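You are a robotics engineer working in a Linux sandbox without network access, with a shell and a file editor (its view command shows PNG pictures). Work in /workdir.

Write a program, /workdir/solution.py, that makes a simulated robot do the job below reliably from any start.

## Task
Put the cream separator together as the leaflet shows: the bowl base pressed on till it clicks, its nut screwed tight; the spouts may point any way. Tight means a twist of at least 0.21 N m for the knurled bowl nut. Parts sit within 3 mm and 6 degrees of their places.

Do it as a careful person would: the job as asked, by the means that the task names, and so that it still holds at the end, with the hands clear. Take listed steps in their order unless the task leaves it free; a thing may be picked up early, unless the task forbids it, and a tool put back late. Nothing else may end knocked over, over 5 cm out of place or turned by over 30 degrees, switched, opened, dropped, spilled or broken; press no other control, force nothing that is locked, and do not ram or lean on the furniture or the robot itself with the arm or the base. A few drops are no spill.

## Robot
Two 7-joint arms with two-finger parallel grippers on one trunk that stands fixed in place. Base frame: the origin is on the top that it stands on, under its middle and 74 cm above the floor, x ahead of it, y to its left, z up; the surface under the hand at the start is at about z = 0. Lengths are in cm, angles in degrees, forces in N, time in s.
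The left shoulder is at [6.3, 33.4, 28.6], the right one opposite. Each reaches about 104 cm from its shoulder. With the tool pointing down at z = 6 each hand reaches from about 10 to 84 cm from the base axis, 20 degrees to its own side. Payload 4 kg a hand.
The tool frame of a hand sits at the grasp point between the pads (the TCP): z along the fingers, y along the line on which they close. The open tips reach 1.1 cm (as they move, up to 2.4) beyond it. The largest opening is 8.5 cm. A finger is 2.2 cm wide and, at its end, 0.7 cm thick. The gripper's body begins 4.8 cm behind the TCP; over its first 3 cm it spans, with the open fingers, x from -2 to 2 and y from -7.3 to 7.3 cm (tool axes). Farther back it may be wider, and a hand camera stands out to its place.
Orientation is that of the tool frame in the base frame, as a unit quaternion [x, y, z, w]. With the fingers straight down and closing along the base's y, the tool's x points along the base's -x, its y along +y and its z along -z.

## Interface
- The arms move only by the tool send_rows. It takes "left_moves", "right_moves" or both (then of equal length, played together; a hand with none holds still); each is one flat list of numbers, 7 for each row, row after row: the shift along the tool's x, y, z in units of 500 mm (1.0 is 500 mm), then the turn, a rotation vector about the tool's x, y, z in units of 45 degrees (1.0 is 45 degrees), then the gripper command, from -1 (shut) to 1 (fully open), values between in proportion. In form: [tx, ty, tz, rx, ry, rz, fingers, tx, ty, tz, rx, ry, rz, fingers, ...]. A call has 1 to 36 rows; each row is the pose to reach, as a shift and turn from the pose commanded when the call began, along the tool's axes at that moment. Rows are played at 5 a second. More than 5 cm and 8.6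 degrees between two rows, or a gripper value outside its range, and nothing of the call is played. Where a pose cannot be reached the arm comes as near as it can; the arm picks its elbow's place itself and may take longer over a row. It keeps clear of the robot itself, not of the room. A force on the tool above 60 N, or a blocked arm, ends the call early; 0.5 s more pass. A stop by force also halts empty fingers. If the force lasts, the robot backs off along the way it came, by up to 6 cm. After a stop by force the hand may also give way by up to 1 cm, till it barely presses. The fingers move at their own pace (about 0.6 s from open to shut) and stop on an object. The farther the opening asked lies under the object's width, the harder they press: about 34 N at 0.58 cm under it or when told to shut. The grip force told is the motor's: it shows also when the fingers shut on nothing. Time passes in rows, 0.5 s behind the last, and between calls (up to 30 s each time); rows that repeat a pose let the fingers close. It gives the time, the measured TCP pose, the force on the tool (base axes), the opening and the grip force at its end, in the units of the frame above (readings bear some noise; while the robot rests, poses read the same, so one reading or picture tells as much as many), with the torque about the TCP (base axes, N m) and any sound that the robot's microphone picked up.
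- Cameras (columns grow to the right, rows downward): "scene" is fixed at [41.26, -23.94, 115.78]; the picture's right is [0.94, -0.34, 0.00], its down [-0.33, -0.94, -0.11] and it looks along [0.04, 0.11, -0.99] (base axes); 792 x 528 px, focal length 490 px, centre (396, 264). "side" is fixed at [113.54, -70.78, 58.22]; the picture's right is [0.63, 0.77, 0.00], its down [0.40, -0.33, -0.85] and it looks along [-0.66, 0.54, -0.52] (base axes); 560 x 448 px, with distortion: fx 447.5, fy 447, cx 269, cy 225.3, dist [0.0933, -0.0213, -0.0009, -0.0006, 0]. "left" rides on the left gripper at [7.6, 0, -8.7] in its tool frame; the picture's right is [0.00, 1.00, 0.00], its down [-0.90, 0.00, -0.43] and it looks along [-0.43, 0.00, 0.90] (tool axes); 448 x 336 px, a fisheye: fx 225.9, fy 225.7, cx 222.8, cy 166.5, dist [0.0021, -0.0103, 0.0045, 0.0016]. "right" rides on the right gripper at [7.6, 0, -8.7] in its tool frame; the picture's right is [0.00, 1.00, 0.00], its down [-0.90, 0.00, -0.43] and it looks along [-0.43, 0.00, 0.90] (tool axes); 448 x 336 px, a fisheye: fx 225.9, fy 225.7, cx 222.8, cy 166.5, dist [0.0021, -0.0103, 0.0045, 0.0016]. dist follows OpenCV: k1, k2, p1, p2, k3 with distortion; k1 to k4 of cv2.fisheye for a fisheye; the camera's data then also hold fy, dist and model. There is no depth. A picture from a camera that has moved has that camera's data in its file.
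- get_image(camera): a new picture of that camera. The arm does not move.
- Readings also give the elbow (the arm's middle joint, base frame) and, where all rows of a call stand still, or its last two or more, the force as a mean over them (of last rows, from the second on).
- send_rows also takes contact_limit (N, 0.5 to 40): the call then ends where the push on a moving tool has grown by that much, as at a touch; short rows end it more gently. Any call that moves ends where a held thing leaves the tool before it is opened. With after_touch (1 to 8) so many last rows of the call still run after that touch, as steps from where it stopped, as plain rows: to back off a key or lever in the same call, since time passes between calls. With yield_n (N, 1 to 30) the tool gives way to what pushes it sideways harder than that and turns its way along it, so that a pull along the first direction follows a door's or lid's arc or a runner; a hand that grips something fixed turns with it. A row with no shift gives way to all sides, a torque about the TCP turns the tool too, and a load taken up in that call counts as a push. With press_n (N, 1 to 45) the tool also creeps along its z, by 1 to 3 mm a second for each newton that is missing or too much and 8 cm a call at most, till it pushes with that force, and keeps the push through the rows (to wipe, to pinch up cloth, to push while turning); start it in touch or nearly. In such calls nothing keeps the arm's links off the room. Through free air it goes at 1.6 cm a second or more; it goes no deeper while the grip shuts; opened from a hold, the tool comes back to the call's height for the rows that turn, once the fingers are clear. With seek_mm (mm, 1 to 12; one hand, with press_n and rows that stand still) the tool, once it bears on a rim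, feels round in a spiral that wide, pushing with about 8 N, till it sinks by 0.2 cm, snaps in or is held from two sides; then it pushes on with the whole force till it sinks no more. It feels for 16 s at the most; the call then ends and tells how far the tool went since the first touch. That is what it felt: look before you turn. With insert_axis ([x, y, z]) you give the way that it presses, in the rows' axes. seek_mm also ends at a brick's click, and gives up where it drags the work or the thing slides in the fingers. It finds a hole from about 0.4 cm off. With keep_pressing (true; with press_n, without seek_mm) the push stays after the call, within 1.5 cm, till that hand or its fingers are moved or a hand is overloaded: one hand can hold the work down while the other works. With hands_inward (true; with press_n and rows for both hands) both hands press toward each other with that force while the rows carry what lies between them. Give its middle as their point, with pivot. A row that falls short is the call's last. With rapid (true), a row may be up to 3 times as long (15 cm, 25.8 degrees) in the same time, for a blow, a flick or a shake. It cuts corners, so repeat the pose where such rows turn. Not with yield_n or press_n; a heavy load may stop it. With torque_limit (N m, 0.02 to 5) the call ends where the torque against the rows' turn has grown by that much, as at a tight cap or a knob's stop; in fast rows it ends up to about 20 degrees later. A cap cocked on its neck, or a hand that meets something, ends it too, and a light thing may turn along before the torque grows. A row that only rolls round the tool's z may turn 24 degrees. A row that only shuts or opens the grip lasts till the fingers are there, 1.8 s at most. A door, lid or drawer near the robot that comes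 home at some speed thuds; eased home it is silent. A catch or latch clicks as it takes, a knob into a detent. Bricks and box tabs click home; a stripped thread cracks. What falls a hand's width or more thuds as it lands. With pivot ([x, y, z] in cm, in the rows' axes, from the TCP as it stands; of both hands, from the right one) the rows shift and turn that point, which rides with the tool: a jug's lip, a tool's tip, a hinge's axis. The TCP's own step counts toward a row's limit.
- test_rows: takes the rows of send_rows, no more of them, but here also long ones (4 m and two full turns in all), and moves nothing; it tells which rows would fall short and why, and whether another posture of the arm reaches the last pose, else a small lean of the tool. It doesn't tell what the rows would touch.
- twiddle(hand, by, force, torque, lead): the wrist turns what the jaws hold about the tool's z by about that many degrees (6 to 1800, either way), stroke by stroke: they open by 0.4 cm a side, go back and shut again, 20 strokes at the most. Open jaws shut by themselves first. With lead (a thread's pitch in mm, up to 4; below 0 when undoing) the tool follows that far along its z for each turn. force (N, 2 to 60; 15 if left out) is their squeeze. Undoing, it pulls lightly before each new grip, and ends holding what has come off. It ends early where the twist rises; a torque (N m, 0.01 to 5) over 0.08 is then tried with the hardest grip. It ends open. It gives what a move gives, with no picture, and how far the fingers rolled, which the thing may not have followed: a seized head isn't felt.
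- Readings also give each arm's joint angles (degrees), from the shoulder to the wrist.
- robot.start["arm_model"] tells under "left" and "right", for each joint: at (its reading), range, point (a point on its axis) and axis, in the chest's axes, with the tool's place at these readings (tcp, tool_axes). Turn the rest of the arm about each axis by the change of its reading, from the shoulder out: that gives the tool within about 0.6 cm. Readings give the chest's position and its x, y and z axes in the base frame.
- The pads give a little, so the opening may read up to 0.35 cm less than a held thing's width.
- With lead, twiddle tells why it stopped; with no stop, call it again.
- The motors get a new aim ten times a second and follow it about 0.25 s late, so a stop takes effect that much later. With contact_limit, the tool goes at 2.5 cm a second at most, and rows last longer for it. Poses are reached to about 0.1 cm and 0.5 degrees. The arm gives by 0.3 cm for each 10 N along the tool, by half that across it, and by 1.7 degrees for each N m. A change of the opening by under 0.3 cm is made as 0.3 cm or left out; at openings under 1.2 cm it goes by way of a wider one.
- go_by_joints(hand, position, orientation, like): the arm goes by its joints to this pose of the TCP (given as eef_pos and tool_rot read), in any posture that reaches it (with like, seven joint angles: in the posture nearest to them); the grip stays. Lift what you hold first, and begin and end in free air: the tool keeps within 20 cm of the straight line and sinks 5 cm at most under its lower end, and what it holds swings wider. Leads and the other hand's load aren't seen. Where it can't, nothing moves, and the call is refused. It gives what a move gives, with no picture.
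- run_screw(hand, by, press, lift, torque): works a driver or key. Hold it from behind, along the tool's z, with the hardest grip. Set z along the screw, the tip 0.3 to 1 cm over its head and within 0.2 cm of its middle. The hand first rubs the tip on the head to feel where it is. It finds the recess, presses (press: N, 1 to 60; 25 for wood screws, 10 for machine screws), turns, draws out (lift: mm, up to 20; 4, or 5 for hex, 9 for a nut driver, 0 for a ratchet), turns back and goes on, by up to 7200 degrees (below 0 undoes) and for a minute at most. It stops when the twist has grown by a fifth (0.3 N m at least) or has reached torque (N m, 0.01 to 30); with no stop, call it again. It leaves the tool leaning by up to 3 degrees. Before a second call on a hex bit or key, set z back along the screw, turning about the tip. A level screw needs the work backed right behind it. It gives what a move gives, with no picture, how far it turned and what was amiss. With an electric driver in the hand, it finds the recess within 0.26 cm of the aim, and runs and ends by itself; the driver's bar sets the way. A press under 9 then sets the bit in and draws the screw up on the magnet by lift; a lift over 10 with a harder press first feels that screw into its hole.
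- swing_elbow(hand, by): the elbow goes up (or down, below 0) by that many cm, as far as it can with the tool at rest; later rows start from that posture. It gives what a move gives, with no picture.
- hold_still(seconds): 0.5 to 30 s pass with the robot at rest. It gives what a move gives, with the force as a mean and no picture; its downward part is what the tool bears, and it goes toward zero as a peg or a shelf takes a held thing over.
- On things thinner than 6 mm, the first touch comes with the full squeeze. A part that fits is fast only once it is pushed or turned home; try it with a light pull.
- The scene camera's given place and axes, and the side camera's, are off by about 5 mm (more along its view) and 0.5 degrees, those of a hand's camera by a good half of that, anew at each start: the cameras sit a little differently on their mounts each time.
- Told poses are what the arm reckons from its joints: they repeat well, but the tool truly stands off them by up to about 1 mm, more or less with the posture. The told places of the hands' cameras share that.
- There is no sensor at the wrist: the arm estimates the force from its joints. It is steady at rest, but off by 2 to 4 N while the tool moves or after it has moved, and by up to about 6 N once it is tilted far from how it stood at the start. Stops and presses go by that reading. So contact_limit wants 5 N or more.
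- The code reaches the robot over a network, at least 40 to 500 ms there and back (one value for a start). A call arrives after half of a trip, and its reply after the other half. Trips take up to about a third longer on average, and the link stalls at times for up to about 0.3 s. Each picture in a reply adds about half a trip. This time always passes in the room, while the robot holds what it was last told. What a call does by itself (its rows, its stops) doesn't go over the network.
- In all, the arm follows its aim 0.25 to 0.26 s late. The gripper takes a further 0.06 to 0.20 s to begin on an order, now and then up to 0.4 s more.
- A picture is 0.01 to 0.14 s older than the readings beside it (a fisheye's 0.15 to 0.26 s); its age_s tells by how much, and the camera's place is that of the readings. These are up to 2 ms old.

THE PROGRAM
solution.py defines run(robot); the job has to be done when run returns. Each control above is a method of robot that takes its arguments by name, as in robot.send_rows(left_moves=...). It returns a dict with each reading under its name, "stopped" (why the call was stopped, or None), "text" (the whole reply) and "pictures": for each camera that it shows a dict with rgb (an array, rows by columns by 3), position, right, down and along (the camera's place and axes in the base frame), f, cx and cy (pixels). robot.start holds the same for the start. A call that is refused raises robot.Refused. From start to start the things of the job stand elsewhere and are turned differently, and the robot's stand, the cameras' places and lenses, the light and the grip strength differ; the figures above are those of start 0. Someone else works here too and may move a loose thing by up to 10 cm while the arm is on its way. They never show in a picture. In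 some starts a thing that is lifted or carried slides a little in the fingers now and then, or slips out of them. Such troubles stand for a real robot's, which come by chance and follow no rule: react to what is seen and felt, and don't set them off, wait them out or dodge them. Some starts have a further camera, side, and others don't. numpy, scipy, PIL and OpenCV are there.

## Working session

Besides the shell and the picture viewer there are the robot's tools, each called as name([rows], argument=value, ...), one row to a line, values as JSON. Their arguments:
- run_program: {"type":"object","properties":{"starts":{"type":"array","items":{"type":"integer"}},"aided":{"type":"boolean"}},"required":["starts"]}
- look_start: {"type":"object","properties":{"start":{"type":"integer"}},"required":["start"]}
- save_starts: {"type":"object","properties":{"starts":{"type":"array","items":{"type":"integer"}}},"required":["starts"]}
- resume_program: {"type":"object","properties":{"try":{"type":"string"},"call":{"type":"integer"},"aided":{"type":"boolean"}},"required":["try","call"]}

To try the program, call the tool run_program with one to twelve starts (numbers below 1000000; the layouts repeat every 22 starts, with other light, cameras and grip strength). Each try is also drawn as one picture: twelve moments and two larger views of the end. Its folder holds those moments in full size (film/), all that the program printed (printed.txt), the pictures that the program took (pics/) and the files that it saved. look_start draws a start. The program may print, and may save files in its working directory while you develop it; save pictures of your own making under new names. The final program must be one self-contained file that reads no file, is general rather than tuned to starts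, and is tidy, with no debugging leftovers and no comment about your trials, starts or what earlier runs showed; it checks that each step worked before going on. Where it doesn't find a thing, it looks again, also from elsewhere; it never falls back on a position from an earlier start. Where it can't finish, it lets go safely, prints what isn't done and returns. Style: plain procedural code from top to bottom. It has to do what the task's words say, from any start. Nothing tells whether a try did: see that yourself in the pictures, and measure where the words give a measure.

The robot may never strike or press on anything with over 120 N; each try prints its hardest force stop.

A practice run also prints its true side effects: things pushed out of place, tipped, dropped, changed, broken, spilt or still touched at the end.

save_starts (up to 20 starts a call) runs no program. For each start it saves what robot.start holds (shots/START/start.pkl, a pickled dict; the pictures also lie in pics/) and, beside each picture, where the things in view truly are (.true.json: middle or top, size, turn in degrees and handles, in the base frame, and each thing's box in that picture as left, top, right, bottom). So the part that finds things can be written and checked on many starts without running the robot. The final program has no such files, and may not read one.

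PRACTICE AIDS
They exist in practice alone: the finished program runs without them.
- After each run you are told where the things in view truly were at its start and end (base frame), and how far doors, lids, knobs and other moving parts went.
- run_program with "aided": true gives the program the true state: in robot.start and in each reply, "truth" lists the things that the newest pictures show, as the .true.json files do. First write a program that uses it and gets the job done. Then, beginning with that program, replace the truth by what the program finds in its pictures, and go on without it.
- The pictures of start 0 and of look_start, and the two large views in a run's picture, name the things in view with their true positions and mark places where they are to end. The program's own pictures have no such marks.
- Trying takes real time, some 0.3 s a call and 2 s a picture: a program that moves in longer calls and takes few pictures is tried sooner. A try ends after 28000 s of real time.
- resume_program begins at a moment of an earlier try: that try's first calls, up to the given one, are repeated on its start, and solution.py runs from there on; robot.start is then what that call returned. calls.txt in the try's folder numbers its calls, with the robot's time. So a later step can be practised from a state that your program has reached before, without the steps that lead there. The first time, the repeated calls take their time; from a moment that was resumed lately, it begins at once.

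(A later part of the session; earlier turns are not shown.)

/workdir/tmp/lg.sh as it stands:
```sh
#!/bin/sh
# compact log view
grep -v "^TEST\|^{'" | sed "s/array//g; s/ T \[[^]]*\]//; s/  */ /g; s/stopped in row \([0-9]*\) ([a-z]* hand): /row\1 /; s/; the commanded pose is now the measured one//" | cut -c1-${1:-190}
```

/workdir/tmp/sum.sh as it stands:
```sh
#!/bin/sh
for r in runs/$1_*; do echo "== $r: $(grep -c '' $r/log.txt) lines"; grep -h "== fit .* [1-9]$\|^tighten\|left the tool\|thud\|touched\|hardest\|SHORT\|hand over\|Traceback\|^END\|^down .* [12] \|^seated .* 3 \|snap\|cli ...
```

run_program(starts=[120,121,122,123,124,125,126,127,128,129], aided=true)

```text
start 120: the program ran to its end; ended at 902 s after 438 calls; force stops 0; side effects: none; picture: runs/022_start120/film.png
truly, at the start (base frame, cm): bowl distributor middle [33.1, -49.9, 3.0], turned 76.0 degrees; bowl disc middle [49.3, -62.8, 3.5], turned 90.0 degrees; bowl disc middle [49.3, -55.3, 3.5], turned 90.0 degrees; bowl disc middle [49.3, -47.8, 3.5], turned 90.0 degrees; bowl disc middle [49.3, -40.3, 3.5], turned 90.0 degrees; bowl disc middle [41.7, -62.8, 3.5], turned 90.0 degrees; bowl disc middle [41.7, -55.3, 3.5], turned 90.0 degrees; bowl disc middle [41.7, -47.8, 3.5], turned 90.0 degrees; necked disc middle [30.8, -59.1, 1.7], turned 88.0 degrees; bowl hood middle [31.7, -70.9, 3.9], turned 60.0 degrees; skim milk spout middle [47.7, -12.1, 3.7], turned -96.0 degrees; cream spout middle [48.3, 12.5, 2.4], turned -95.0 degrees; float chamber middle [20.9, -10.7, 1.7], turned 65.0 degrees; milk float middle [46.2, -31.0, 1.2], turned 90.0 degrees; milk tank middle [24.4, 13.0, 3.6], turned 110.0 degrees; tap plug middle [41.7, -40.3, 5.1], turned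 90.0 degrees
truly, at the end (base frame, cm): bowl distributor middle [36.0, -25.1, 10.7], turned 123.0 degrees; bowl disc middle [36.0, -25.1, 11.8], turned 142.0 degrees; bowl disc middle [36.0, -25.1, 10.8], turned 152.0 degrees; bowl disc middle [36.0, -25.1, 9.8], turned 149.0 degrees; bowl disc middle [36.0, -25.0, 8.8], turned 61.0 degrees; bowl disc middle [36.0, -25.1, 11.3], turned 152.0 degrees; bowl disc middle [36.0, -25.1, 10.3], turned 152.0 degrees; bowl disc middle [36.0, -25.1, 9.3], turned 146.0 degrees; necked disc middle [35.9, -25.1, 13.0], turned 149.0 degrees; bowl hood middle [36.0, -25.1, 11.6], turned 132.0 degrees; skim milk spout middle [34.0, -27.3, 9.3], turned -131.0 degrees; cream spout middle [34.0, -27.4, 14.8], turned -130.0 degrees; float chamber middle [36.0, -25.0, 18.3], turned 9.0 degrees; milk float middle [36.0, -25.0, 18.7], turned 102.0 degrees; milk tank middle [35.9, -25.1, 23.0], turned 57.0 degrees; tap plug middle [35.9, -25.1, 24.1], turned 117.0 degrees
The separator is put together.

start 121: the program ran to its end; ended at 896 s after 454 calls; force stops 0; side effects: none; picture: runs/022_start121/film.png
truly, at the start (base frame, cm): bowl distributor middle [17.1, -47.6, 3.0], turned 113.0 degrees; bowl disc middle [44.3, -67.8, 3.5], turned 90.0 degrees; bowl disc middle [44.3, -60.3, 3.5], turned 90.0 degrees; bowl disc middle [44.3, -52.8, 3.5], turned 90.0 degrees; bowl disc middle [44.3, -45.3, 3.5], turned 90.0 degrees; bowl disc middle [36.7, -67.8, 3.5], turned 90.0 degrees; bowl disc middle [36.7, -60.3, 3.5], turned 90.0 degrees; bowl disc middle [36.7, -52.8, 3.5], turned 90.0 degrees; necked disc middle [24.0, -60.2, 1.7], turned 118.0 degrees; bowl hood middle [28.3, -75.8, 3.9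], turned 95.0 degrees; skim milk spout middle [43.6, -19.5, 3.7], turned -102.0 degrees; cream spout middle [38.7, 4.9, 2.4], turned -73.0 degrees; float chamber middle [16.6, -12.3, 1.7], turned 114.0 degrees; milk float middle [41.8, -37.0, 1.2], turned 95.0 degrees; milk tank middle [18.3, 6.4, 3.6], turned 91.0 degrees; tap plug middle [36.7, -45.3, 5.1], turned 90.0 degrees
truly, at the end (base frame, cm): bowl distributor middle [31.0, -30.0, 10.7], turned 173.0 degrees; bowl disc middle [31.0, -30.0, 11.8], turned 144.0 degrees; bowl disc middle [31.0, -30.0, 10.8], turned 146.0 degrees; bowl disc middle [31.0, -30.0, 9.8], turned 151.0 degrees; bowl disc middle [31.0, -30.0, 8.8], turned 140.0 degrees; bowl disc middle [31.0, -30.0, 11.3], turned 143.0 degrees; bowl disc middle [31.0, -30.0, 10.3], turned 146.0 degrees; bowl disc middle [31.0, -30.0, 9.3], turned 145.0 degrees; necked disc middle [30.9, -30.0, 13.0], turned -180.0 degrees; bowl hood middle [30.9, -30.0, 11.6], turned 165.0 degrees; skim milk spout middle [29.0, -32.4, 9.3], turned -130.0 degrees; cream spout middle [29.2, -32.4, 14.8], turned -130.0 degrees; float chamber middle [31.0, -30.0, 18.3], turned 28.0 degrees; milk float middle [30.9, -30.0, 18.7], turned 109.0 degrees; milk tank middle [31.0, -30.0, 23.0], turned 21.0 degrees; tap plug middle [31.0, -30.0, 24.1], turned 118.0 degrees
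The separator is put together.

start 122: the program ran to its end; ended at 996 s after 480 calls; force stops 0; side effects: none; picture: runs/022_start122/film.png
truly, at the start (base frame, cm): bowl distributor middle [43.9, -35.5, 3.0], turned 126.0 degrees; bowl disc middle [75.7, -27.2, 3.5], turned 135.0 degrees; bowl disc middle [70.4, -21.9, 3.5], turned 135.0 degrees; bowl disc middle [65.1, -16.6, 3.5], turned 135.0 degrees; bowl disc middle [59.8, -11.3, 3.5], turned 135.0 degrees; bowl disc middle [70.3, -32.5, 3.5], turned 135.0 degrees; bowl disc middle [65.0, -27.2, 3.5], turned 135.0 degrees; bowl disc middle [59.7, -21.9, 3.5], turned 135.0 degrees; necked disc middle [53.9, -39.2, 1.7], turned 126.0 degrees; bowl hood middle [67.0, -43.7, 3.9], turned 121.0 degrees; skim milk spout middle [42.1, 7.9, 3.7], turned -53.0 degrees; cream spout middle [22.7, 25.5, 2.4], turned -44.0 degrees; float chamber middle [17.0, -7.7, 1.7], turned 122.0 degrees; milk float middle [51.1, -5.8, 1.2], turned 117.0 degrees; milk tank middle [10.2, 13.5, 3.6], turned 139.0 degrees; tap plug middle [54.4, -16.6, 5.1], turned 135.0 degrees
truly, at the end (base frame, cm): bowl distributor middle [39.6, -9.9, 10.7], turned 165.0 degrees; bowl disc middle [39.6, -9.9, 11.8], turned 169.0 degrees; bowl disc middle [39.6, -9.9, 10.8], turned 171.0 degrees; bowl disc middle [39.6, -9.9, 9.8], turned 169.0 degrees; bowl disc middle [39.6, -9.9, 8.8], turned 174.0 degrees; bowl disc middle [39.6, -9.9, 11.3], turned 170.0 degrees; bowl disc middle [39.6, -9.9, 10.3], turned 165.0 degrees; bowl disc middle [39.6, -9.9, 9.3], turned 167.0 degrees; necked disc middle [39.7, -9.9, 13.0], turned 169.0 degrees; bowl hood middle [39.6, -10.0, 11.6], turned 173.0 degrees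; skim milk spout middle [40.2, -12.9, 9.3], turned -80.0 degrees; cream spout middle [40.1, -13.0, 14.8], turned -81.0 degrees; float chamber middle [39.6, -10.0, 18.3], turned 144.0 degrees; milk float middle [39.6, -10.0, 18.7], turned 77.0 degrees; milk tank middle [39.6, -10.0, 23.0], turned 166.0 degrees; tap plug middle [39.6, -10.0, 24.1], turned 150.0 degrees
The separator is put together.

start 123: the program ran to its end; ended at 901 s after 432 calls; force stops 0; side effects: none; picture: runs/022_start123/film.png
truly, at the start (base frame, cm): bowl distributor middle [38.0, -53.7, 3.0], turned 77.0 degrees; bowl disc middle [54.3, -67.8, 3.5], turned 90.0 degrees; bowl disc middle [54.3, -60.3, 3.5], turned 90.0 degrees; bowl disc middle [54.3, -52.8, 3.5], turned 90.0 degrees; bowl disc middle [54.3, -45.3, 3.5], turned 90.0 degrees; bowl disc middle [46.7, -67.8, 3.5], turned 90.0 degrees; bowl disc middle [46.7, -60.3, 3.5], turned 90.0 degrees; bowl disc middle [46.7, -52.8, 3.5], turned 90.0 degrees; necked disc middle [30.9, -63.0, 1.7], turned 53.0 degrees; bowl hood middle [36.7, -76.5, 3.9], turned 113.0 degrees; skim milk spout middle [54.5, -20.5, 3.7], turned -103.0 degrees; cream spout middle [50.6, 6.3, 2.4], turned -87.0 degrees; float chamber middle [24.4, -17.2, 1.7], turned 99.0 degrees; milk float middle [50.8, -36.7, 1.2], turned 87.0 degrees; milk tank middle [27.1, 3.7, 3.6], turned 86.0 degrees; tap plug middle [46.7, -45.3, 5.1], turned 90.0 degrees
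truly, at the end (base frame, cm): bowl distributor middle [41.0, -30.0, 10.7], turned 114.0 degrees; bowl disc middle [41.0, -30.0, 11.8], turned 136.0 degrees; bowl disc middle [41.0, -30.0, 10.8], turned 143.0 degrees; bowl disc middle [41.0, -30.0, 9.8], turned 143.0 degrees; bowl disc middle [41.1, -30.0, 8.8], turned 141.0 degrees; bowl disc middle [41.0, -30.0, 11.3], turned 142.0 degrees; bowl disc middle [41.0, -30.0, 10.3], turned 143.0 degrees; bowl disc middle [41.0, -30.0, 9.3], turned 138.0 degrees; necked disc middle [41.1, -30.0, 13.0], turned 112.0 degrees; bowl hood middle [41.1, -30.0, 11.6], turned 173.0 degrees; skim milk spout middle [39.2, -32.5, 9.3], turned -126.0 degrees; cream spout middle [39.2, -32.5, 14.8], turned -126.0 degrees; float chamber middle [41.0, -30.1, 18.3], turned 49.0 degrees; milk float middle [41.1, -30.1, 18.7], turned 97.0 degrees; milk tank middle [41.0, -30.1, 23.0], turned 29.0 degrees; tap plug middle [41.0, -30.1, 24.1], turned 112.0 degrees
The separator is put together.

start 124: the program ran to its end; ended at 904 s after 435 calls; force stops 0; side effects: none; picture: runs/022_start124/film.png
truly, at the start (base frame, cm): bowl distributor middle [36.1, -53.0, 3.0], turned 75.0 degrees; bowl disc middle [54.3, -67.8, 3.5], turned 90.0 degrees; bowl disc middle [54.3, -60.3, 3.5], turned 90.0 degrees; bowl disc middle [54.3, -52.8, 3.5], turned 90.0 degrees; bowl disc middle [54.3, -45.3, 3.5], turned 90.0 degrees; bowl disc middle [46.7, -67.8, 3.5], turned 90.0 degrees; bowl disc middle [46.7, -60.3, 3.5], turned 90.0 degrees; bowl disc middle [46.7, -52.8, 3.5], turned 90.0 degrees; necked disc middle [29.9, -62.6, 1.7], turned 64.0 degrees; bowl hood middle [31.6, -72.6, 3.9], turned 113.0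 degrees; skim milk spout middle [52.4, -18.7, 3.7], turned -97.0 degrees; cream spout middle [46.1, 7.2, 2.4], turned -82.0 degrees; float chamber middle [36.5, -14.2, 1.7], turned 85.0 degrees; milk float middle [52.8, -33.6, 1.2], turned 72.0 degrees; milk tank middle [25.4, 5.7, 3.6], turned 118.0 degrees; tap plug middle [46.7, -45.3, 5.1], turned 90.0 degrees
truly, at the end (base frame, cm): bowl distributor middle [41.0, -30.1, 10.7], turned 113.0 degrees; bowl disc middle [41.0, -30.1, 11.8], turned 131.0 degrees; bowl disc middle [41.0, -30.1, 10.8], turned 152.0 degrees; bowl disc middle [41.0, -30.1, 9.8], turned 143.0 degrees; bowl disc middle [41.0, -30.1, 8.8], turned 139.0 degrees; bowl disc middle [41.0, -30.1, 11.3], turned 136.0 degrees; bowl disc middle [41.0, -30.1, 10.3], turned 137.0 degrees; bowl disc middle [41.0, -30.1, 9.3], turned 141.0 degrees; necked disc middle [40.9, -30.0, 13.0], turned 118.0 degrees; bowl hood middle [41.0, -30.1, 11.6], turned 175.0 degrees; skim milk spout middle [39.0, -32.3, 9.3], turned -131.0 degrees; cream spout middle [39.3, -32.5, 14.8], turned -125.0 degrees; float chamber middle [41.1, -30.0, 18.3], turned 44.0 degrees; milk float middle [41.0, -30.1, 18.7], turned 79.0 degrees; milk tank middle [41.0, -30.1, 23.0], turned 60.0 degrees; tap plug middle [41.0, -30.1, 24.1], turned 111.0 degrees
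The separator is put together.

start 125: the program ran to its end; ended at 857 s after 436 calls; force stops 0; side effects: none; picture: runs/022_start125/film.png
truly, at the start (base frame, cm): bowl distributor middle [34.8, 5.6, 3.0], turned 107.0 degrees; bowl disc middle [54.3, -7.8, 3.5], turned 90.0 degrees; bowl disc middle [54.3, -0.3, 3.5], turned 90.0 degrees; bowl disc middle [54.3, 7.2, 3.5], turned 90.0 degrees; bowl disc middle [54.3, 14.7, 3.5], turned 90.0 degrees; bowl disc middle [46.7, -7.8, 3.5], turned 90.0 degrees; bowl disc middle [46.7, -0.3, 3.5], turned 90.0 degrees; bowl disc middle [46.7, 7.2, 3.5], turned 90.0 degrees; necked disc middle [33.4, -3.4, 1.7], turned 75.0 degrees; bowl hood middle [32.1, -13.2, 3.9], turned 86.0 degrees; skim milk spout middle [52.1, 41.8, 3.7], turned -93.0 degrees; cream spout middle [54.1, 63.4, 2.4], turned -74.0 degrees; float chamber middle [30.1, 40.2, 1.7], turned 59.0 degrees; milk float middle [55.3, 23.1, 1.2], turned 92.0 degrees; milk tank middle [34.1, 69.4, 3.6], turned 102.0 degrees; tap plug middle [46.7, 14.7, 5.1], turned 90.0 degrees
truly, at the end (base frame, cm): bowl distributor middle [41.1, 29.9, 10.7], turned 144.0 degrees; bowl disc middle [41.1, 29.9, 11.8], turned 130.0 degrees; bowl disc middle [41.1, 29.9, 10.8], turned 129.0 degrees; bowl disc middle [41.1, 29.9, 9.8], turned 131.0 degrees; bowl disc middle [41.1, 29.9, 8.8], turned 131.0 degrees; bowl disc middle [41.1, 29.9, 11.3], turned 129.0 degrees; bowl disc middle [41.1, 29.9, 10.3], turned 129.0 degrees; bowl disc middle [41.1, 29.9, 9.3], turned 126.0 degrees; necked disc middle [41.1, 29.9, 13.0], turned 124.0 degrees; bowl hood middle [41.1, 29.9, 11.6], turned 141.0 degrees; skim milk spout middle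 [39.4, 27.4, 9.3], turned -123.0 degrees; cream spout middle [39.3, 27.5, 14.8], turned -124.0 degrees; float chamber middle [41.1, 30.0, 18.3], turned 53.0 degrees; milk float middle [41.2, 29.9, 18.7], turned 98.0 degrees; milk tank middle [41.0, 29.9, 23.0], turned 45.0 degrees; tap plug middle [41.0, 29.9, 24.1], turned 109.0 degrees
The separator is put together.

start 126: the program ran to its end; ended at 882 s after 433 calls; force stops 0; side effects: none; picture: runs/022_start126/film.png
truly, at the start (base frame, cm): bowl distributor middle [36.3, -50.2, 3.0], turned 97.0 degrees; bowl disc middle [54.3, -67.8, 3.5], turned 90.0 degrees; bowl disc middle [54.3, -60.3, 3.5], turned 90.0 degrees; bowl disc middle [54.3, -52.8, 3.5], turned 90.0 degrees; bowl disc middle [54.3, -45.3, 3.5], turned 90.0 degrees; bowl disc middle [46.7, -67.8, 3.5], turned 90.0 degrees; bowl disc middle [46.7, -60.3, 3.5], turned 90.0 degrees; bowl disc middle [46.7, -52.8, 3.5], turned 90.0 degrees; necked disc middle [31.5, -64.2, 1.7], turned 78.0 degrees; bowl hood middle [37.1, -73.9, 3.9], turned 101.0 degrees; skim milk spout middle [52.4, -17.3, 3.7], turned -94.0 degrees; cream spout middle [44.5, 8.8, 2.4], turned -75.0 degrees; float chamber middle [23.8, -18.1, 1.7], turned 92.0 degrees; milk float middle [55.5, -35.4, 1.2], turned 95.0 degrees; milk tank middle [26.1, 5.5, 3.6], turned 97.0 degrees; tap plug middle [46.7, -45.3, 5.1], turned 90.0 degrees
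truly, at the end (base frame, cm): bowl distributor middle [41.0, -30.1, 10.7], turned 132.0 degrees; bowl disc middle [41.1, -30.1, 11.8], turned 135.0 degrees; bowl disc middle [41.1, -30.1, 10.8], turned 143.0 degrees; bowl disc middle [41.0, -30.1, 9.8], turned 140.0 degrees; bowl disc middle [41.0, -30.1, 8.8], turned 144.0 degrees; bowl disc middle [41.1, -30.1, 11.3], turned 141.0 degrees; bowl disc middle [41.0, -30.1, 10.3], turned 49.0 degrees; bowl disc middle [41.0, -30.1, 9.3], turned 142.0 degrees; necked disc middle [41.1, -30.1, 13.0], turned 135.0 degrees; bowl hood middle [41.1, -30.1, 11.6], turned 159.0 degrees; skim milk spout middle [39.1, -32.4, 9.3], turned -129.0 degrees; cream spout middle [39.1, -32.3, 14.8], turned -129.0 degrees; float chamber middle [41.0, -29.9, 18.3], turned 27.0 degrees; milk float middle [41.1, -29.9, 18.7], turned 103.0 degrees; milk tank middle [41.0, -30.0, 23.0], turned 40.0 degrees; tap plug middle [41.0, -30.0, 24.1], turned 112.0 degrees
The separator is put together.

start 127: the program ran to its end; ended at 909 s after 434 calls; force stops 0; side effects: none; picture: runs/022_start127/film.png
truly, at the start (base frame, cm): bowl distributor middle [30.8, -55.8, 3.0], turned 96.0 degrees; bowl disc middle [54.3, -67.8, 3.5], turned 90.0 degrees; bowl disc middle [54.3, -60.3, 3.5], turned 90.0 degrees; bowl disc middle [54.3, -52.8, 3.5], turned 90.0 degrees; bowl disc middle [54.3, -45.3, 3.5], turned 90.0 degrees; bowl disc middle [46.7, -67.8, 3.5], turned 90.0 degrees; bowl disc middle [46.7, -60.3, 3.5], turned 90.0 degrees; bowl disc middle [46.7, -52.8, 3.5], turned 90.0 degrees; necked disc middle [30.0, -64.8, 1.7], turned 80.0 degrees; bowl hood middle [31.5, -74.8, 3.9], turned 67.0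 degrees; skim milk spout middle [53.0, -17.7, 3.7], turned -95.0 degrees; cream spout middle [49.1, 8.5, 2.4], turned -73.0 degrees; float chamber middle [24.5, -17.8, 1.7], turned 119.0 degrees; milk float middle [50.3, -37.5, 1.2], turned 91.0 degrees; milk tank middle [25.0, 6.3, 3.6], turned 59.0 degrees; tap plug middle [46.7, -45.3, 5.1], turned 90.0 degrees
truly, at the end (base frame, cm): bowl distributor middle [41.0, -30.0, 10.7], turned 147.0 degrees; bowl disc middle [41.0, -30.0, 11.8], turned 134.0 degrees; bowl disc middle [41.0, -30.0, 10.8], turned 140.0 degrees; bowl disc middle [41.0, -30.1, 9.8], turned 140.0 degrees; bowl disc middle [41.0, -30.1, 8.8], turned 140.0 degrees; bowl disc middle [41.0, -30.0, 11.3], turned 142.0 degrees; bowl disc middle [41.0, -30.1, 10.3], turned 47.0 degrees; bowl disc middle [41.0, -30.1, 9.3], turned 140.0 degrees; necked disc middle [41.0, -30.0, 13.0], turned 139.0 degrees; bowl hood middle [41.0, -30.0, 11.6], turned 131.0 degrees; skim milk spout middle [39.5, -32.7, 9.3], turned -121.0 degrees; cream spout middle [39.3, -32.6, 14.8], turned -124.0 degrees; float chamber middle [41.1, -30.0, 18.3], turned 69.0 degrees; milk float middle [41.0, -30.0, 18.7], turned 162.0 degrees; milk tank middle [41.0, -30.0, 23.0], turned -3.0 degrees; tap plug middle [41.0, -30.1, 24.1], turned 111.0 degrees
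The separator is put together.

start 128: the program ran to its end; ended at 916 s after 440 calls; force stops 0; side effects: none; picture: runs/022_start128/film.png
truly, at the start (base frame, cm): bowl distributor middle [28.5, -54.7, 3.0], turned 86.0 degrees; bowl disc middle [54.3, -67.8, 3.5], turned 90.0 degrees; bowl disc middle [54.3, -60.3, 3.5], turned 90.0 degrees; bowl disc middle [54.3, -52.8, 3.5], turned 90.0 degrees; bowl disc middle [54.3, -45.3, 3.5], turned 90.0 degrees; bowl disc middle [46.7, -67.8, 3.5], turned 90.0 degrees; bowl disc middle [46.7, -60.3, 3.5], turned 90.0 degrees; bowl disc middle [46.7, -52.8, 3.5], turned 90.0 degrees; necked disc middle [38.3, -64.1, 1.7], turned 86.0 degrees; bowl hood middle [32.3, -76.0, 3.9], turned 72.0 degrees; skim milk spout middle [54.9, -17.8, 3.7], turned -100.0 degrees; cream spout middle [50.2, 7.2, 2.4], turned -98.0 degrees; float chamber middle [25.4, -17.0, 1.7], turned 68.0 degrees; milk float middle [52.2, -35.9, 1.2], turned 108.0 degrees; milk tank middle [30.9, 6.3, 3.6], turned 97.0 degrees; tap plug middle [46.7, -45.3, 5.1], turned 90.0 degrees
truly, at the end (base frame, cm): bowl distributor middle [41.1, -30.0, 10.7], turned 135.0 degrees; bowl disc middle [41.1, -30.0, 11.8], turned 136.0 degrees; bowl disc middle [41.1, -30.0, 10.8], turned 143.0 degrees; bowl disc middle [41.1, -30.0, 9.8], turned 141.0 degrees; bowl disc middle [41.1, -30.0, 8.8], turned 143.0 degrees; bowl disc middle [41.1, -30.0, 11.3], turned 142.0 degrees; bowl disc middle [41.1, -30.0, 10.3], turned 135.0 degrees; bowl disc middle [41.1, -30.0, 9.3], turned 143.0 degrees; necked disc middle [41.1, -30.0, 13.0], turned 136.0 degrees; bowl hood middle [41.1, -30.0, 11.6], turned 136.0 degrees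; skim milk spout middle [39.3, -32.5, 9.3], turned -124.0 degrees; cream spout middle [38.8, -32.1, 14.8], turned -135.0 degrees; float chamber middle [41.1, -29.9, 18.3], turned -33.0 degrees; milk float middle [41.1, -30.0, 18.7], turned 116.0 degrees; milk tank middle [41.0, -30.0, 23.0], turned 45.0 degrees; tap plug middle [41.0, -30.0, 24.1], turned 112.0 degrees
The separator is put together.

start 129: the program ran to its end; ended at 977 s after 436 calls; force stops 0; side effects: none; picture: runs/022_start129/film.png
truly, at the start (base frame, cm): bowl distributor middle [51.2, -33.9, 3.0], turned 126.0 degrees; bowl disc middle [79.2, -30.7, 3.5], turned 135.0 degrees; bowl disc middle [73.9, -25.4, 3.5], turned 135.0 degrees; bowl disc middle [68.6, -20.1, 3.5], turned 135.0 degrees; bowl disc middle [63.3, -14.8, 3.5], turned 135.0 degrees; bowl disc middle [73.9, -36.1, 3.5], turned 135.0 degrees; bowl disc middle [68.6, -30.8, 3.5], turned 135.0 degrees; bowl disc middle [63.3, -25.5, 3.5], turned 135.0 degrees; necked disc middle [55.0, -42.7, 1.7], turned 129.0 degrees; bowl hood middle [69.2, -46.9, 3.9], turned 136.0 degrees; skim milk spout middle [44.3, 2.9, 3.7], turned -58.0 degrees; cream spout middle [27.7, 19.7, 2.4], turned -43.0 degrees; float chamber middle [25.9, -3.8, 1.7], turned 107.0 degrees; milk float middle [54.2, -8.5, 1.2], turned 141.0 degrees; milk tank middle [13.4, 9.4, 3.6], turned 141.0 degrees; tap plug middle [58.0, -20.2, 5.1], turned 135.0 degrees
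truly, at the end (base frame, cm): bowl distributor middle [43.2, -13.4, 10.7], turned 155.0 degrees; bowl disc middle [43.2, -13.4, 11.8], turned 166.0 degrees; bowl disc middle [43.2, -13.4, 10.8], turned 170.0 degrees; bowl disc middle [43.2, -13.4, 9.8], turned 159.0 degrees; bowl disc middle [43.2, -13.4, 8.8], turned 165.0 degrees; bowl disc middle [43.2, -13.4, 11.3], turned 165.0 degrees; bowl disc middle [43.2, -13.4, 10.3], turned 167.0 degrees; bowl disc middle [43.2, -13.4, 9.3], turned 165.0 degrees; necked disc middle [43.2, -13.4, 13.0], turned 170.0 degrees; bowl hood middle [43.2, -13.4, 11.6], turned 177.0 degrees; skim milk spout middle [43.3, -16.6, 9.3], turned -87.0 degrees; cream spout middle [41.8, -16.2, 14.8], turned -116.0 degrees; float chamber middle [43.2, -13.4, 18.3], turned 94.0 degrees; milk float middle [43.2, -13.4, 18.7], turned 141.0 degrees; milk tank middle [43.2, -13.5, 23.0], turned 161.0 degrees; tap plug middle [43.2, -13.5, 24.1], turned 149.0 degrees
The separator is put together.
```

```bash
cd /workdir; tmp/sum.sh 022 170 | grep -v "^END"; echo; grep -h "^hold" runs/022_*/log.txt | sed 's/(array.*shift/shift/' | awk '{print}' | python3 -c "
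import sys,re
for l in sys.stdin:
    n=[float(x) for x in re.findall(r'-?\d+\.\d*',l)]
    if max(map(abs,n[:3]))>.3 or n[3]>3 or n[4]<.55: print(l.strip())
"; echo; grep -h "^seated" runs/02[02]_*/log.txt | python3 -c "
import sys,re,collections
d=collections.defaultdict(list)
for l in sys.stdin:
    k=l[7:l.index('[')].strip(); n=[float(x) for x in re.findall(r'-?\d+\.\d*',l)]; d[k].append(n)
import numpy as np
np.set_printoptions(precision=2,suppress=True)
for k,v in d.items(): v=np.array(v); print(k,len(v),'z',v[:,2].min(),v[:,2].max(),'tilt',v[:,3].max(),'match',v[:,4].min(),np.median(v[:,4]))
"
```

```text
== runs/022_start120: 560 lines
 SHORT right [ 45. -57.93 39. -32. 0. 0. ]
 #62 t=165.3 ['heard: snap']
 SHORT right [ 36.47 -24.94 16.56 15.67 -13.78 -0.08]
tighten the twist at the wrist rose to the torque asked for 2179.0 1.2100000000000009 1.2100000000000009 1.1900000000000013
seated tank 3 [-0.09 -0.08 0.03] tilt 1.3 match 0.71
seated tap plug 3 [ 0. -0.04 -0.01] tilt 0.4 match 0.79
== runs/022_start121: 578 lines
 SHORT right [ 44.93 -57.91 39. -32. 0. 0. ]
 #62 t=162.0 ['heard: snap']
tighten the twist at the wrist rose to the torque asked for 2200.0 1.2099999999999973 1.2099999999999973 1.2099999999999973
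 #399 t=813.5 ['heard: thud', 'row10 the held thing left the tool']
== fit tank 1
seated tank 3 [-0.04 -0.01 0.1 ] tilt 1.1 match 0.73
seated tap plug 3 [-0.02 0.01 0.02] tilt 0.3 match 0.74
== runs/022_start122: 603 lines
 #60 t=155.1 ['heard: snap']
 SHORT left [ 39.71 -10.01 16.27 -52.54 0.04 0.16]
 #269 t=489.7 ['row6 the held thing left the tool']
== fit hood 1
tighten the twist at the wrist rose to the torque asked for 2179.0 1.1999999999999993 1.1999999999999993 1.139999999999997
 #424 t=902.3 ['row4 the held thing left the tool']
== fit tank 1
seated tank 3 [-0.07 -0.13 0.01] tilt 1.4 match 0.71
seated tap plug 3 [ 0. -0.05 -0.04] tilt 0.5 match 0.78
== runs/022_start123: 552 lines
 #58 t=152.4 ['heard: snap']
 SHORT right [ 41.03 -30.08 15.51 5.61 0.2 0.16]
tighten the twist at the wrist rose to the torque asked for 2243.0 1.3999999999999986 1.2461111111111112 1.2100000000000009
seated tank 3 [-0.04 -0.1 0.06] tilt 0.8 match 0.71
seated tap plug 3 [-0. -0.01 0.01] tilt 0.5 match 0.77
== runs/022_start124: 555 lines
 #59 t=156.6 ['heard: snap']
 SHORT right [ 41.02 -30.03 16.15 5.57 -0.02 0.11]
tighten the twist at the wrist rose to the torque asked for 2205.0 1.1900000000000013 1.1900000000000013 1.3100000000000023
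seated tank 3 [-0.04 -0.02 0.06] tilt 1.4 match 0.77
seated tap plug 3 [ 0.02 0.01 -0. ] tilt 0.7 match 0.76
== runs/022_start125: 557 lines
 #60 t=147.9 ['heard: snap']
 SHORT left [41.15 29.93 16.11 -5.79 -0.11 -0.03]
tighten the twist at the wrist rose to the torque asked for 2183.0 1.240000000000002 1.212777777777778 1.120000000000001
seated tank 3 [-0.06 -0.1 0.06] tilt 1.2 match 0.73
seated tap plug 3 [-0.01 -0.08 -0.04] tilt 0.4 match 0.77
== runs/022_start126: 553 lines
 #58 t=152.4 ['heard: snap']
 SHORT right [ 41.46 -29.98 16.48 5.77 -14.15 -0.21]
tighten the twist at the wrist rose to the torque asked for 2180.0 1.1799999999999997 1.1799999999999997 1.2699999999999996
seated tank 3 [-0.03 0.04 0.05] tilt 1.5 match 0.71
seated tap plug 3 [ 0. 0.02 -0.04] tilt 0.3 match 0.73
== runs/022_start127: 554 lines
 #59 t=154.4 ['heard: snap']
 SHORT right [ 41.09 -30.02 15.09 5.66 0.02 -0.11]
tighten the twist at the wrist rose to the torque asked for 2190.0 1.2300000000000004 1.2166666666666668 1.1699999999999982
seated tank 3 [-0.05 -0.01 0.05] tilt 1.3 match 0.75
seated tap plug 3 [-0.01 0.04 -0.02] tilt 0.9 match 0.77
== runs/022_start128: 562 lines
 #58 t=151.7 ['heard: snap']
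 SHORT right [ 41.17 -29.99 15.39 5.78 0. 0. ]
tighten the twist at the wrist rose to the torque asked for 2150.0 1.1999999999999993 1.1944444444444444 1.1699999999999982
seated tank 3 [-0.05 0.01 0.05] tilt 1.1 match 0.77
seated tap plug 3 [ 0.03 0.01 -0.02] tilt 0.1 match 0.78
== runs/022_start129: 556 lines
 #58 t=160.3 ['heard: snap']
 SHORT right [ 43.21 -13.39 15.8 28.55 0.12 0.1 ]
tighten the twist at the wrist rose to the torque asked for 2178.0 1.1899999999999977 1.1899999999999977 1.1899999999999977
seated tank 3 [-0. -0.1 0.07] tilt 1.6 match 0.76
seated tap plug 3 [ 0.03 -0.04 -0.02] tilt 0.3 match 0.76

hold base shift [-0.01 -0.05  1.9 ] turn 0.6 match 0.88
hold disc shift [-0.01  0.02 -0.2 ] turn 7.6 match 0.88
hold float chamber shift [0.03 0.13 0.57] turn 1.3 match 0.85
hold tank shift [-0.02 -0.04 -0.  ] turn 0.4 match 0.54

base 1 20 z -0.06 0.15 tilt 1.6 match 0.79 0.83
distributor 1 20 z -0.16 0.07 tilt 1.1 match 0.6 0.65
disc 1 140 z -0.25 0.24 tilt 1.0 match 0.73 0.8
necked disc 1 20 z -0.17 0.08 tilt 0.9 match 0.63 0.72
hood 1 20 z -0.11 0.0 tilt 1.6 match 0.77 0.82
nut 1 20 z -0.16 0.17 tilt 1.5 match 0.68 0.75
skim spout 1 20 z 0.03 0.12 tilt 0.4 match 0.83 0.87
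cream spout 1 20 z -0.05 0.06 tilt 0.8 match 0.76 0.845
float chamber 1 20 z -0.05 0.05 tilt 0.9 match 0.79 0.84
float 1 20 z -0.21 0.14 tilt 1.0 match 0.73 0.805
tank 1 20 z -0.47 0.34 tilt 2.5 match 0.64 0.74
tank 3 23 z 0.01 0.11 tilt 1.8 match 0.71 0.75
tap plug 1 20 z -0.16 0.01 tilt 0.5 match 0.69 0.74
tap plug 3 20 z -0.05 0.04 tilt 1.0 match 0.7 0.77
```

```bash
cd /workdir; for s in 121 122; do echo "=== $s"; awk '/== fit tank 0/,/== fit tap plug/' runs/022_start$s/log.txt | tmp/lg.sh 200 | sed 's/ J \[[^]]*\]//' | head -42; done; awk '/== fit hood 0/,/== fit nut/' runs/022_start122/log.txt | tmp/lg.sh 200 | sed 's/ J \[[^]]*\]//' | sed -n 10,34p
```

```text
=== 121
== fit tank 0
plan tank right [72.41 0. 0. ] 5.9
 #389 t=799.9 r [18.48 6.1 14.12 72.34 0.09 -0.07] F [2.8, 0.2, 1.0] gap 4.05 0.0 
spot tank [18.46 6.05 0. ] [(([18.14, 6.28, 0. ]), 0.72)]
plan tank right [72.94 0. 0. ] 5.9
 #391 t=801.8 r [18.06 6.33 10.35 72.91 0.09 -0.07] F [1.6, 1.1, 0.3] gap 4.05 0.0 
spot tank [18.14 6.28 0. ] [(([18.24, 6.22, 0. ]), 0.71)]
 #393 t=802.8 r [18.22 6.25 10.38 72.91 0.18 -0.14] F [1.1, 0.8, 0.1] gap 4.05 0.1 
 #394 t=805.9 r [18.22 6.26 4.79 72.91 0.09 -0.07] F [2.2, 1.6, 0.1] gap 4.05 0.0 
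 #395 t=808.1 r [18.26 6.23 3.54 72.91 0.09 -0.07] F [1.0, -1.1, 0.7] gap 4.05 0.2 
 #396 t=809.4 r [18.27 6.24 3.56 72.91 0.18 -0.14] F [1.0, -0.5, 1.0] gap 2.21 37.8 
 true in tool milk tank [ 0.19 0.08 -0.04] tilt 0 [18.4, 6.4, 3.6]
gripped tank [18.24 6.22 0. ] [18.34 6.2 0. ] [0. 0. 1.] 0.54 gap 2.21
 #398 t=811.0 r [18.26 6.29 6.06 72.75 0.18 -0.14] F [1.1, 0.9, -2.2] gap 2.21 37.5 
 #399 t=813.5 r [ 24.59 -11.91 22.23 40.35 0.23 0.28] F [1.8, 1.1, -1.4] gap 0.0 26.7 ['heard: thud', 'row10 the held thing left the tool']
== fit tank 1
 #400 t=815.9 r [ 17.39 -20.32 24.83 49.37 -15.12 0.12] F [0.6, 0.2, 2.2] gap 8.53 0.1 
 #402 t=817.7 r [20.02 -6.65 28.62 49.13 0.01 -0.26] F [2.3, -0.5, 1.7] gap 8.53 0.1 
 #404 t=819.6 r [ 30.53 -15.81 28.62 49.03 -0.05 -0.1 ] F [-0.7, 0.5, 2.4] gap 8.53 0.1 
likeliest tank [(([23.62, -9.08, 0.29]), ([0.01, 0. , 1. ]), 0.81), (([23.62, -9.08, 0.29]), ([0.01, 0. , 1. ]), 0.81), (([ 24.61, -11.96, 18.67]), ([ 0. , -0.01, 1. ]), 0.0)]
plan tank right [54.1 0. 0. ] 5.9
 #406 t=823.6 r [23.57 -9.07 14.07 53.9 0.1 -0.05] F [2.4, 1.7, 1.2] gap 4.05 0.2 
spot tank [23.62 -9.08 0. ] [(([23.56, -9.13, 0. ]), 0.75)]
plan tank right [54.13 0. 0. ] 5.9
 #408 t=825.7 r [23.56 -9.11 10.28 54.26 0.05 0.1 ] F [2.3, 0.8, 0.6] gap 4.05 0.0 
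spot tank [23.56 -9.13 0. ] [(([23.6 , -9.12, 0. ]), 0.72)]
 #410 t=826.6 r [23.54 -9.12 10.28 54.26 0.05 0.1 ] F [2.1, 0.9, 0.7] gap 4.05 0.1 
 #411 t=829.8 r [23.62 -9.1 4.77 54.26 -0.1 0.05] F [1.4, 1.5, 2.7] gap 4.05 0.0 
 #412 t=831.9 r [23.58 -9.07 3.46 54.26 -0.1 0.05] F [0.3, 1.0, 1.8] gap 4.05 0.0 
 #413 t=833.3 r [23.58 -9.06 3.46 54.26 -0.1 0.05] F [-0.2, 1.1, 1.8] gap 2.31 38.2 
 true in tool milk tank [ 0.12 0.06 -0.14] tilt 0 [23.7, -9.0, 3.6]
gripped tank [23.6 -9.12 0. ] [23.62 -9.16 0. ] [0. 0. 1.] 0.48 gap 2.31
 #415 t=834.8 r [23.67 -9.11 6.02 54.26 0. 0.26] F [0.7, 0.6, -1.5] gap 2.31 37.7 
 #416 t=839.0 r [ 30.9 -29.9 28.15 7.68 -0.1 0.24] F [0.7, 0.7, -2.1] gap 2.31 37.8 
 true in tool milk tank [ 0.1 0.01 -0.05] tilt 0 [31.0, -29.9, 28.2]
steady tank [-0.01 -0.01 -0.09] match 0.62
hold tank (([-0.05, 0.09, 3.46]), ([-0., -0., -1.])) shift [-0.01 -0.01 -0.09] turn 0.2 match 0.62
 #418 t=842.5 r [ 30.95 -29.94 24.31 7.68 0.02 0.23] F [1.9, 1.0, -1.2] gap 2.31 37.5 
 #419 t=843.2 r [ 30.95 -29.94 23.98 7.68 -0.1 0.24] F [1.9, 1.4, 0.8] gap 2.31 38.0 
 #420 t=845.6 r [ 30.95 -29.92 22.9 7.68 0.02 0.23] F [1.4, -0.1, 1.1] gap 2.31 37.2 
 #421 t=847.0 r [ 30.96 -29.93 22.91 7.68 0.02 0.23] F [1.4, -0.1, 0.0] gap 2.31 37.6 ['row4 touch']
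down tank 0 False (([ 30.92, -30.02, 19.45]), ([-0., -0., 1.])) rest 19.42
=== 122
== fit tank 0
plan tank left [-78.86 -8. 0. ] 4.5
 #415 t=888.8 l [ 10.65 11.71 14.03 -78.77 -8.06 0.06] F [0.0, 0.0, 0.4] gap 4.0 0.0 
spot tank [10.3 13.41 0. ] [(([10.13, 13.58, 0. ]), 0.68), (([10.2 , 13.35, 0. ]), 0.59), (([11.16, 29.44, 0. ]), 0.35)]
plan tank left [-79.22 -8. 0. ] 4.5
 #417 t=891.5 l [ 10.33 12.43 10.2 -79.18 -8.13 0.12] F [-0.3, -0.9, 0.4] gap 4.0 0.0 
spot tank [10.13 13.58 0. ] [(([10.1 , 13.58, 0. ]), 0.67), (([10.1 , 13.58, 0. ]), 0.62), (([ 9.06, 25.28, 0. ]), 0.13)]
 #419 t=893.1 l [ 10.34 12.43 10.21 -79.18 -7.97 0.1 ] F [-0.3, -0.9, 0.3] gap 4.0 0.0 
 #420 t=896.3 l [ 10.25 13.05 4.73 -79.18 -7.97 0.1 ] F [-1.8, -1.8, -0.6] gap 4.0 0.0 
 #421 t=898.6 l [ 10.16 13.31 3.42 -79.18 -7.97 0.1 ] F [0.7, 0.0, 0.0] gap 4.0 0.0 
 #422 t=900.1 l [ 10.19 13.28 3.53 -79.33 -8.04 0.18] F [0.0, -0.7, 2.4] gap 2.41 37.6 
 true in tool milk tank [-0.13 0.07 0.05] tilt 0 [10.1, 13.4, 3.5]
gripped tank [10.1 13.58 0. ] [10.07 13.53 0. ] [0. 0. 1.] 0.52 gap 2.41
 #424 t=902.3 l [ 10.17 13.25 5.95 -79.18 -7.97 0.1 ] F [-1.2, -1.1, 2.3] gap 0.0 28.7 ['row4 the held thing left the tool']
== fit tank 1
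 #425 t=904.4 l [ 8.68 20.6 20.03 -79.36 -14.94 0. ] F [-0.2, -1.7, 0.2] gap 8.51 0.1 
 #427 t=906.2 l [ 17.06 13.71 20.03 -79.45 -0.09 -0.07] F [-0.5, 2.2, 0.7] gap 8.51 0.0 
 #429 t=908.5 l [ 3.37 11.21 20.03 -79.54 0.01 0.16] F [0.0, -0.7, 0.4] gap 8.51 0.1 
likeliest tank [(([10.01, 13.51, 0.1 ]), ([ 0.01, -0.03, 1. ]), 0.79), (([10.01, 13.51, 0.1 ]), ([ 0.01, -0.03, 1. ]), 0.79), (([10.01, 13.51, 0.1 ]), ([ 0.01, -0.03, 1. ]), 0.79)]
plan tank left [-79.61 -8. 0. ] 4.5
 #431 t=912.2 l [ 10.32 11.77 14.05 -79.67 -7.97 0.07] F [1.0, -2.1, 1.8] gap 3.96 0.1 
spot tank [10.01 13.51 0. ] [(([ 9.98, 13.53, 0. ]), 0.72)]
plan tank left [-79.67 -8. 0. ] 4.5
 #433 t=914.7 l [ 10.17 12.34 10.33 -79.67 -7.97 0.07] F [0.2, 1.2, 1.0] gap 3.96 0.1 
spot tank [ 9.98 13.53 0. ] [(([10. , 13.54, 0. ]), 0.69)]
 #435 t=915.9 l [ 10.19 12.33 10.33 -79.67 -7.97 0.07] F [0.2, 1.2, 0.8] gap 3.96 0.0 
 #436 t=919.2 l [ 10.07 13.11 4.7 -79.67 -7.97 0.07] F [0.4, -1.3, 0.3] gap 3.96 0.1 
 #437 t=921.5 l [ 10.08 13.25 3.45 -79.67 -7.97 0.07] F [-0.6, -1.1, 1.6] gap 3.96 0.2 
 #438 t=923.0 l [ 10.06 13.21 3.54 -79.66 -7.89 0.14] F [-0.8, -2.1, 5.2] gap 2.37 37.9 
 true in tool milk tank [-0.2 0.02 -0.03] tilt 0 [10.0, 13.4, 3.6]
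gripped tank [10. 13.54 0. ] [10. 13.56 0. ] [0. 0. 1.] 0.53 gap 2.37
 #440 t=924.8 l [ 10.08 13.26 5.98 -79.67 -7.97 0.07] F [0.4, -1.3, -2.6] gap 2.37 37.9 
 #441 t=929.0 l [ 39.76 -10.23 28.12 -52.86 -8.16 0.17] F [-0.3, -0.7, 0.3] gap 2.37 37.7 
 true in tool milk tank [-0.21 0.05 -0.05] tilt 0 [39.6, -10.1, 28.2]
steady tank [ 0.01 0.1 -0.13] match 0.64
hold tank (([0.14, 0.01, 3.55]), ([-0.14, -0. , -0.99])) shift [ 0.01 0.1 -0.13] turn 0.2 match 0.64
 #443 t=932.8 l [ 39.71 -10.22 24.36 -52.86 -8.16 0.17] F [-0.2, -0.6, -0.1] gap 2.37 37.9 
 #444 t=933.8 l [ 39.69 -10.23 24.06 -52.86 -8.16 0.17] F [0.3, 0.7, 0.2] gap 2.37 38.3 
 #445 t=936.2 l [ 39.73 -10.24 22.95 -52.87 -8.11 0.07] F [0.5, -1.6, -0.4] gap 2.37 37.8 
 #446 t=937.9 l [ 39.74 -10.24 22.95 -52.86 -8.16 0.17] F [0.0, -2.4, -0.8] gap 2.37 38.2 ['row5 touch']
down tank 0 False (([39.52, -9.94, 19.41]), ([ 0., -0., 1.])) rest 19.42
 #447 t=939.2 l [ 39.74 -10.24 22.96 -52.34 -8.16 0.21] F [-0.9, -1.7, 0.7] gap 4.03 0.1 
 #265 t=484.6 r [ 67.03 -43.76 8.45 -9.52 -0.24 0.1 ] F [-1.3, -1.2, -1.6] gap 5.25 0.0 
 #266 t=486.1 r [ 67.02 -43.71 8.46 -9.64 -0.09 -0.35] F [-1.4, -0.9, -1.5] gap 3.55 37.1 
 true in tool bowl hood [-0.01 -0.03 4.56] tilt 0 [67.0, -43.7, 3.9]
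gripped hood [ 67.08 -43.72 0. ] [ 67.04 -43.78 0. ] [0. 0. 1.] 0.89 gap 3.55
 #268 t=487.9 r [ 67.08 -43.73 11.04 -9.64 -0.09 -0.35] F [-1.0, -0.9, -2.2] gap 3.55 38.1 
 #269 t=489.7 r [ 57.93 -32.53 11.24 5.39 0.2 -0.58] F [1.4, -0.6, -0.4] gap 0.0 30.5 ['row6 the held thing left the tool']
== fit hood 1
 #270 t=491.6 r [ 46.96 -32.81 20.01 0.8 0. 0.11] F [0.1, -1.2, 0.1] gap 8.51 0.1 
 #272 t=493.6 r [ 58.88 -25.65 19.98 0.92 -0.23 0.12] F [-1.9, 0.1, 0.3] gap 8.51 0.0 
 #274 t=496.4 r [ 59.15 -39.52 20.09 0.92 -0.11 0.12] F [-0.6, 2.0, -1.1] gap 8.51 0.1 
likeliest hood [(([ 63.57, -37.02, -0.02]), ([ 0., -0., 1.]), 0.87), (([ 63.57, -37.02, -0.02]), ([ 0., -0., 1.]), 0.87), (([ 58.01, -32.62, 2.78]), ([-0.01, 0. , 1. ]), 0.0)]
 #276 t=499.0 r [ 52.63 -36.4 20.04 -3.55 0.24 -0.22] F [-0.3, 1.6, -0.5] gap 8.51 0.0 
 #278 t=501.7 r [ 64.93 -30.14 20.02 -3.55 0.12 -0.23] F [-1.5, 0.8, 0.0] gap 8.51 0.1 
 #280 t=503.7 r [ 64.13 -44.04 19.97 -3.55 0.11 0.12] F [-1.1, -0.4, 1.2] gap 8.51 0.2 
likeliest hood [(([ 63.51, -37.02, -0.03]), ([ 0. , -0.01, 1. ]), 0.84), (([ 63.51, -37.02, -0.03]), ([ 0. , -0.01, 1. ]), 0.84), (([ 63.51, -37.02, -0.03]), ([ 0. , -0.01, 1. ]), 0.84)]
plan hood right [-3.48 0. 0. ] 5.9
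 #282 t=506.8 r [ 63.44 -37.01 14.75 -3.55 0.11 0. ] F [0.2, 0.4, 0.1] gap 5.25 0.0 
spot hood [ 63.51 -37.02 0. ] [(([ 63.54, -37.05, 0. ]), 0.83)]
plan hood right [-3.51 0. 0. ] 5.9
 #284 t=508.7 r [ 63.51 -37.03 10.93 -3.55 -0. 0.11] F [-0.7, 0.4, -2.6] gap 5.25 0.0 
spot hood [ 63.54 -37.05 0. ] [(([ 63.58, -37.03, 0. ]), 0.85)]
 #286 t=509.9 r [ 63.52 -37.05 10.98 -3.55 0.11 0.12] F [-0.7, 0.4, -2.1] gap 5.25 0.0 
 #287 t=511.4 r [ 63.58 -37.02 9.82 -3.55 0.11 0. ] F [-2.1, 0.2, -0.4] gap 5.25 0.0 
 #288 t=514.5 r [ 63.66 -36.98 8.53 -3.55 0.11 0. ] F [-1.9, 0.6, 0.1] gap 5.25 0.1 
 #289 t=515.8 r [ 63.65 -36.97 8.51 -3.55 0.11 0. ] F [-1.3, 0.7, 0.3] gap 3.55 38.3 
```

```bash
cd /workdir; cat dev/e6.py; cat dev/plan.py; grep -h "left the tool" runs/0*/log.txt | tmp/lg.sh 260 | sed 's/ J \[[^]]*\]//' | wc -l; for r in runs/01[5-9]_* ; do echo "$r $(grep -h '^TEST\|^END\|^DROP\|^RESULT' $r/log.txt | tr '\n' ' ' | cut -c1-170)"; done | tail -45
```

```text
# forced drops (development only)
import os
START = int(os.getcwd().split('start')[-1]) if 'start' in os.getcwd() else 0
exec(open('/workdir/dev/plan.py').read())
PLAN = PLANS.get(START, {})
RNG = np.random.default_rng(START + PLAN.get('seed', 0))
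class Dropper:
    def __init__(self, robot): self.__dict__['r'] = robot
    def __getattr__(self, name): return getattr(self.r, name)
    def send_rows(self, **k):
        key = next(n for n in k if n.endswith('_moves'))
        if DEV.get('armed') and len(k[key]) > 7 * 5:
            rows = np.array(k[key]).reshape(-1, 7); width = DEV.pop('armed')
            at = min(int(RNG.integers(*PLAN.get('rows', (1, 9)))), len(rows) - 3)
            rows = rows[:at + 3]; rows[at:, 6] = min(2 * (width + .9) / 8.5 - 1, 1)
            self.r.send_rows(**{key: rows.ravel().tolist()})
            r = self.r.send_rows(**{key: [0, 0, 0, 0, 0, 0, -1] * 4}); DEV['n'] += 1
            r['stopped'] = 'the held thing left the tool'
            log('FORCED DROP', DEV['tag'], 'row', at)
            return r
        return self.r.send_rows(**k)
_carry = carry
def carry(job, hand, thing, hold, target):
    if thing['kind'] in PLAN.get('drop', ()) and not thing.get('dropped'):
        thing['dropped'] = True; DEV['armed'] = job['grip'][hand]['width']
    return _carry(job, hand, thing, hold, target)
_fit2 = fit_part
def fit_part(job, kind):
    if PLAN.get('stop') == kind: return False
    if kind in PLAN.get('skip', ()): return True
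    before = list(job['loose'])
    ok = _fit2(job, kind)
    if not ok and kind in PLAN.get('drop', ()):
        log('LOST', kind); job['loose'] = [t for t in job['loose'] if not t.get('dropped')]
        return kind in ('disc', 'float', 'tap plug')
    return ok
_run2 = run
def run(robot): _run2(Dropper(robot))
BOWL = ['base','distributor','disc','necked disc','hood','nut']
UPPER = ['skim spout','cream spout','float chamber','float','tank','tap plug']
PLANS = {s: dict(skip=BOWL, drop=UPPER[k:], rows=r) for s, k, r in
         [(0,0,(3,12)),(1,0,(5,12)),(2,1,(3,12)),(4,1,(6,12)),(5,2,(3,12)),(6,2,(6,12)),(7,3,(4,12)),(8,3,(6,12)),(9,3,(7,14)),(11,0,(1,6))]}
16
runs/015_start6 END tap plug 18 cpu 86 
runs/015_start7 END hood 11 cpu 168 
runs/016_start0 
runs/017_start0 END hood 11 cpu 136 rss 342 
runs/017_start1 END hood 11 cpu 120 rss 341 
runs/017_start10 END hood 11 cpu 128 rss 340 
runs/017_start11 END hood 11 cpu 147 rss 340 
runs/017_start2 END hood 11 cpu 186 rss 341 
runs/017_start3 END hood 11 cpu 192 rss 340 
runs/017_start4 END hood 11 cpu 118 rss 340 
runs/017_start5 END tap plug 18 cpu 69 rss 354 
runs/017_start8 END hood 11 cpu 255 rss 340 
runs/017_start9 END hood 11 cpu 315 rss 341 
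runs/018_start12 END tap plug 18 cpu 73 rss 700 
runs/018_start13 END tap plug 18 cpu 70 rss 341 
runs/018_start14 END tap plug 18 cpu 70 rss 345 
runs/018_start15 END tap plug 18 cpu 129 rss 339 
runs/018_start16 END tap plug 18 cpu 80 rss 385 
runs/018_start17 END disc 8 cpu 246 rss 496 
runs/018_start18 END disc 9 cpu 224 rss 561 
runs/018_start19 END disc 8 cpu 363 rss 384 
runs/018_start20 END nut 12 cpu 746 rss 470 
runs/018_start21 END housing 0 cpu 284 rss 338 
runs/019_start0 END housing 0 cpu 199 rss 342 
runs/019_start1 END housing 0 cpu 194 rss 343 
runs/019_start11 END tap plug 6 cpu 74 rss 403 
runs/019_start2 END tank 5 cpu 764 rss 570 
runs/019_start4 END skim spout 1 cpu 159 rss 341 
runs/019_start5 END tank 5 cpu 651 rss 344 
runs/019_start6 END cream spout 2 cpu 346 rss 341 
runs/019_start7 END skim spout 1 cpu 402 rss 934 
runs/019_start8 END tap plug 6 cpu 299 rss 402 
runs/019_start9 END float 4 cpu 804 rss 341 
```

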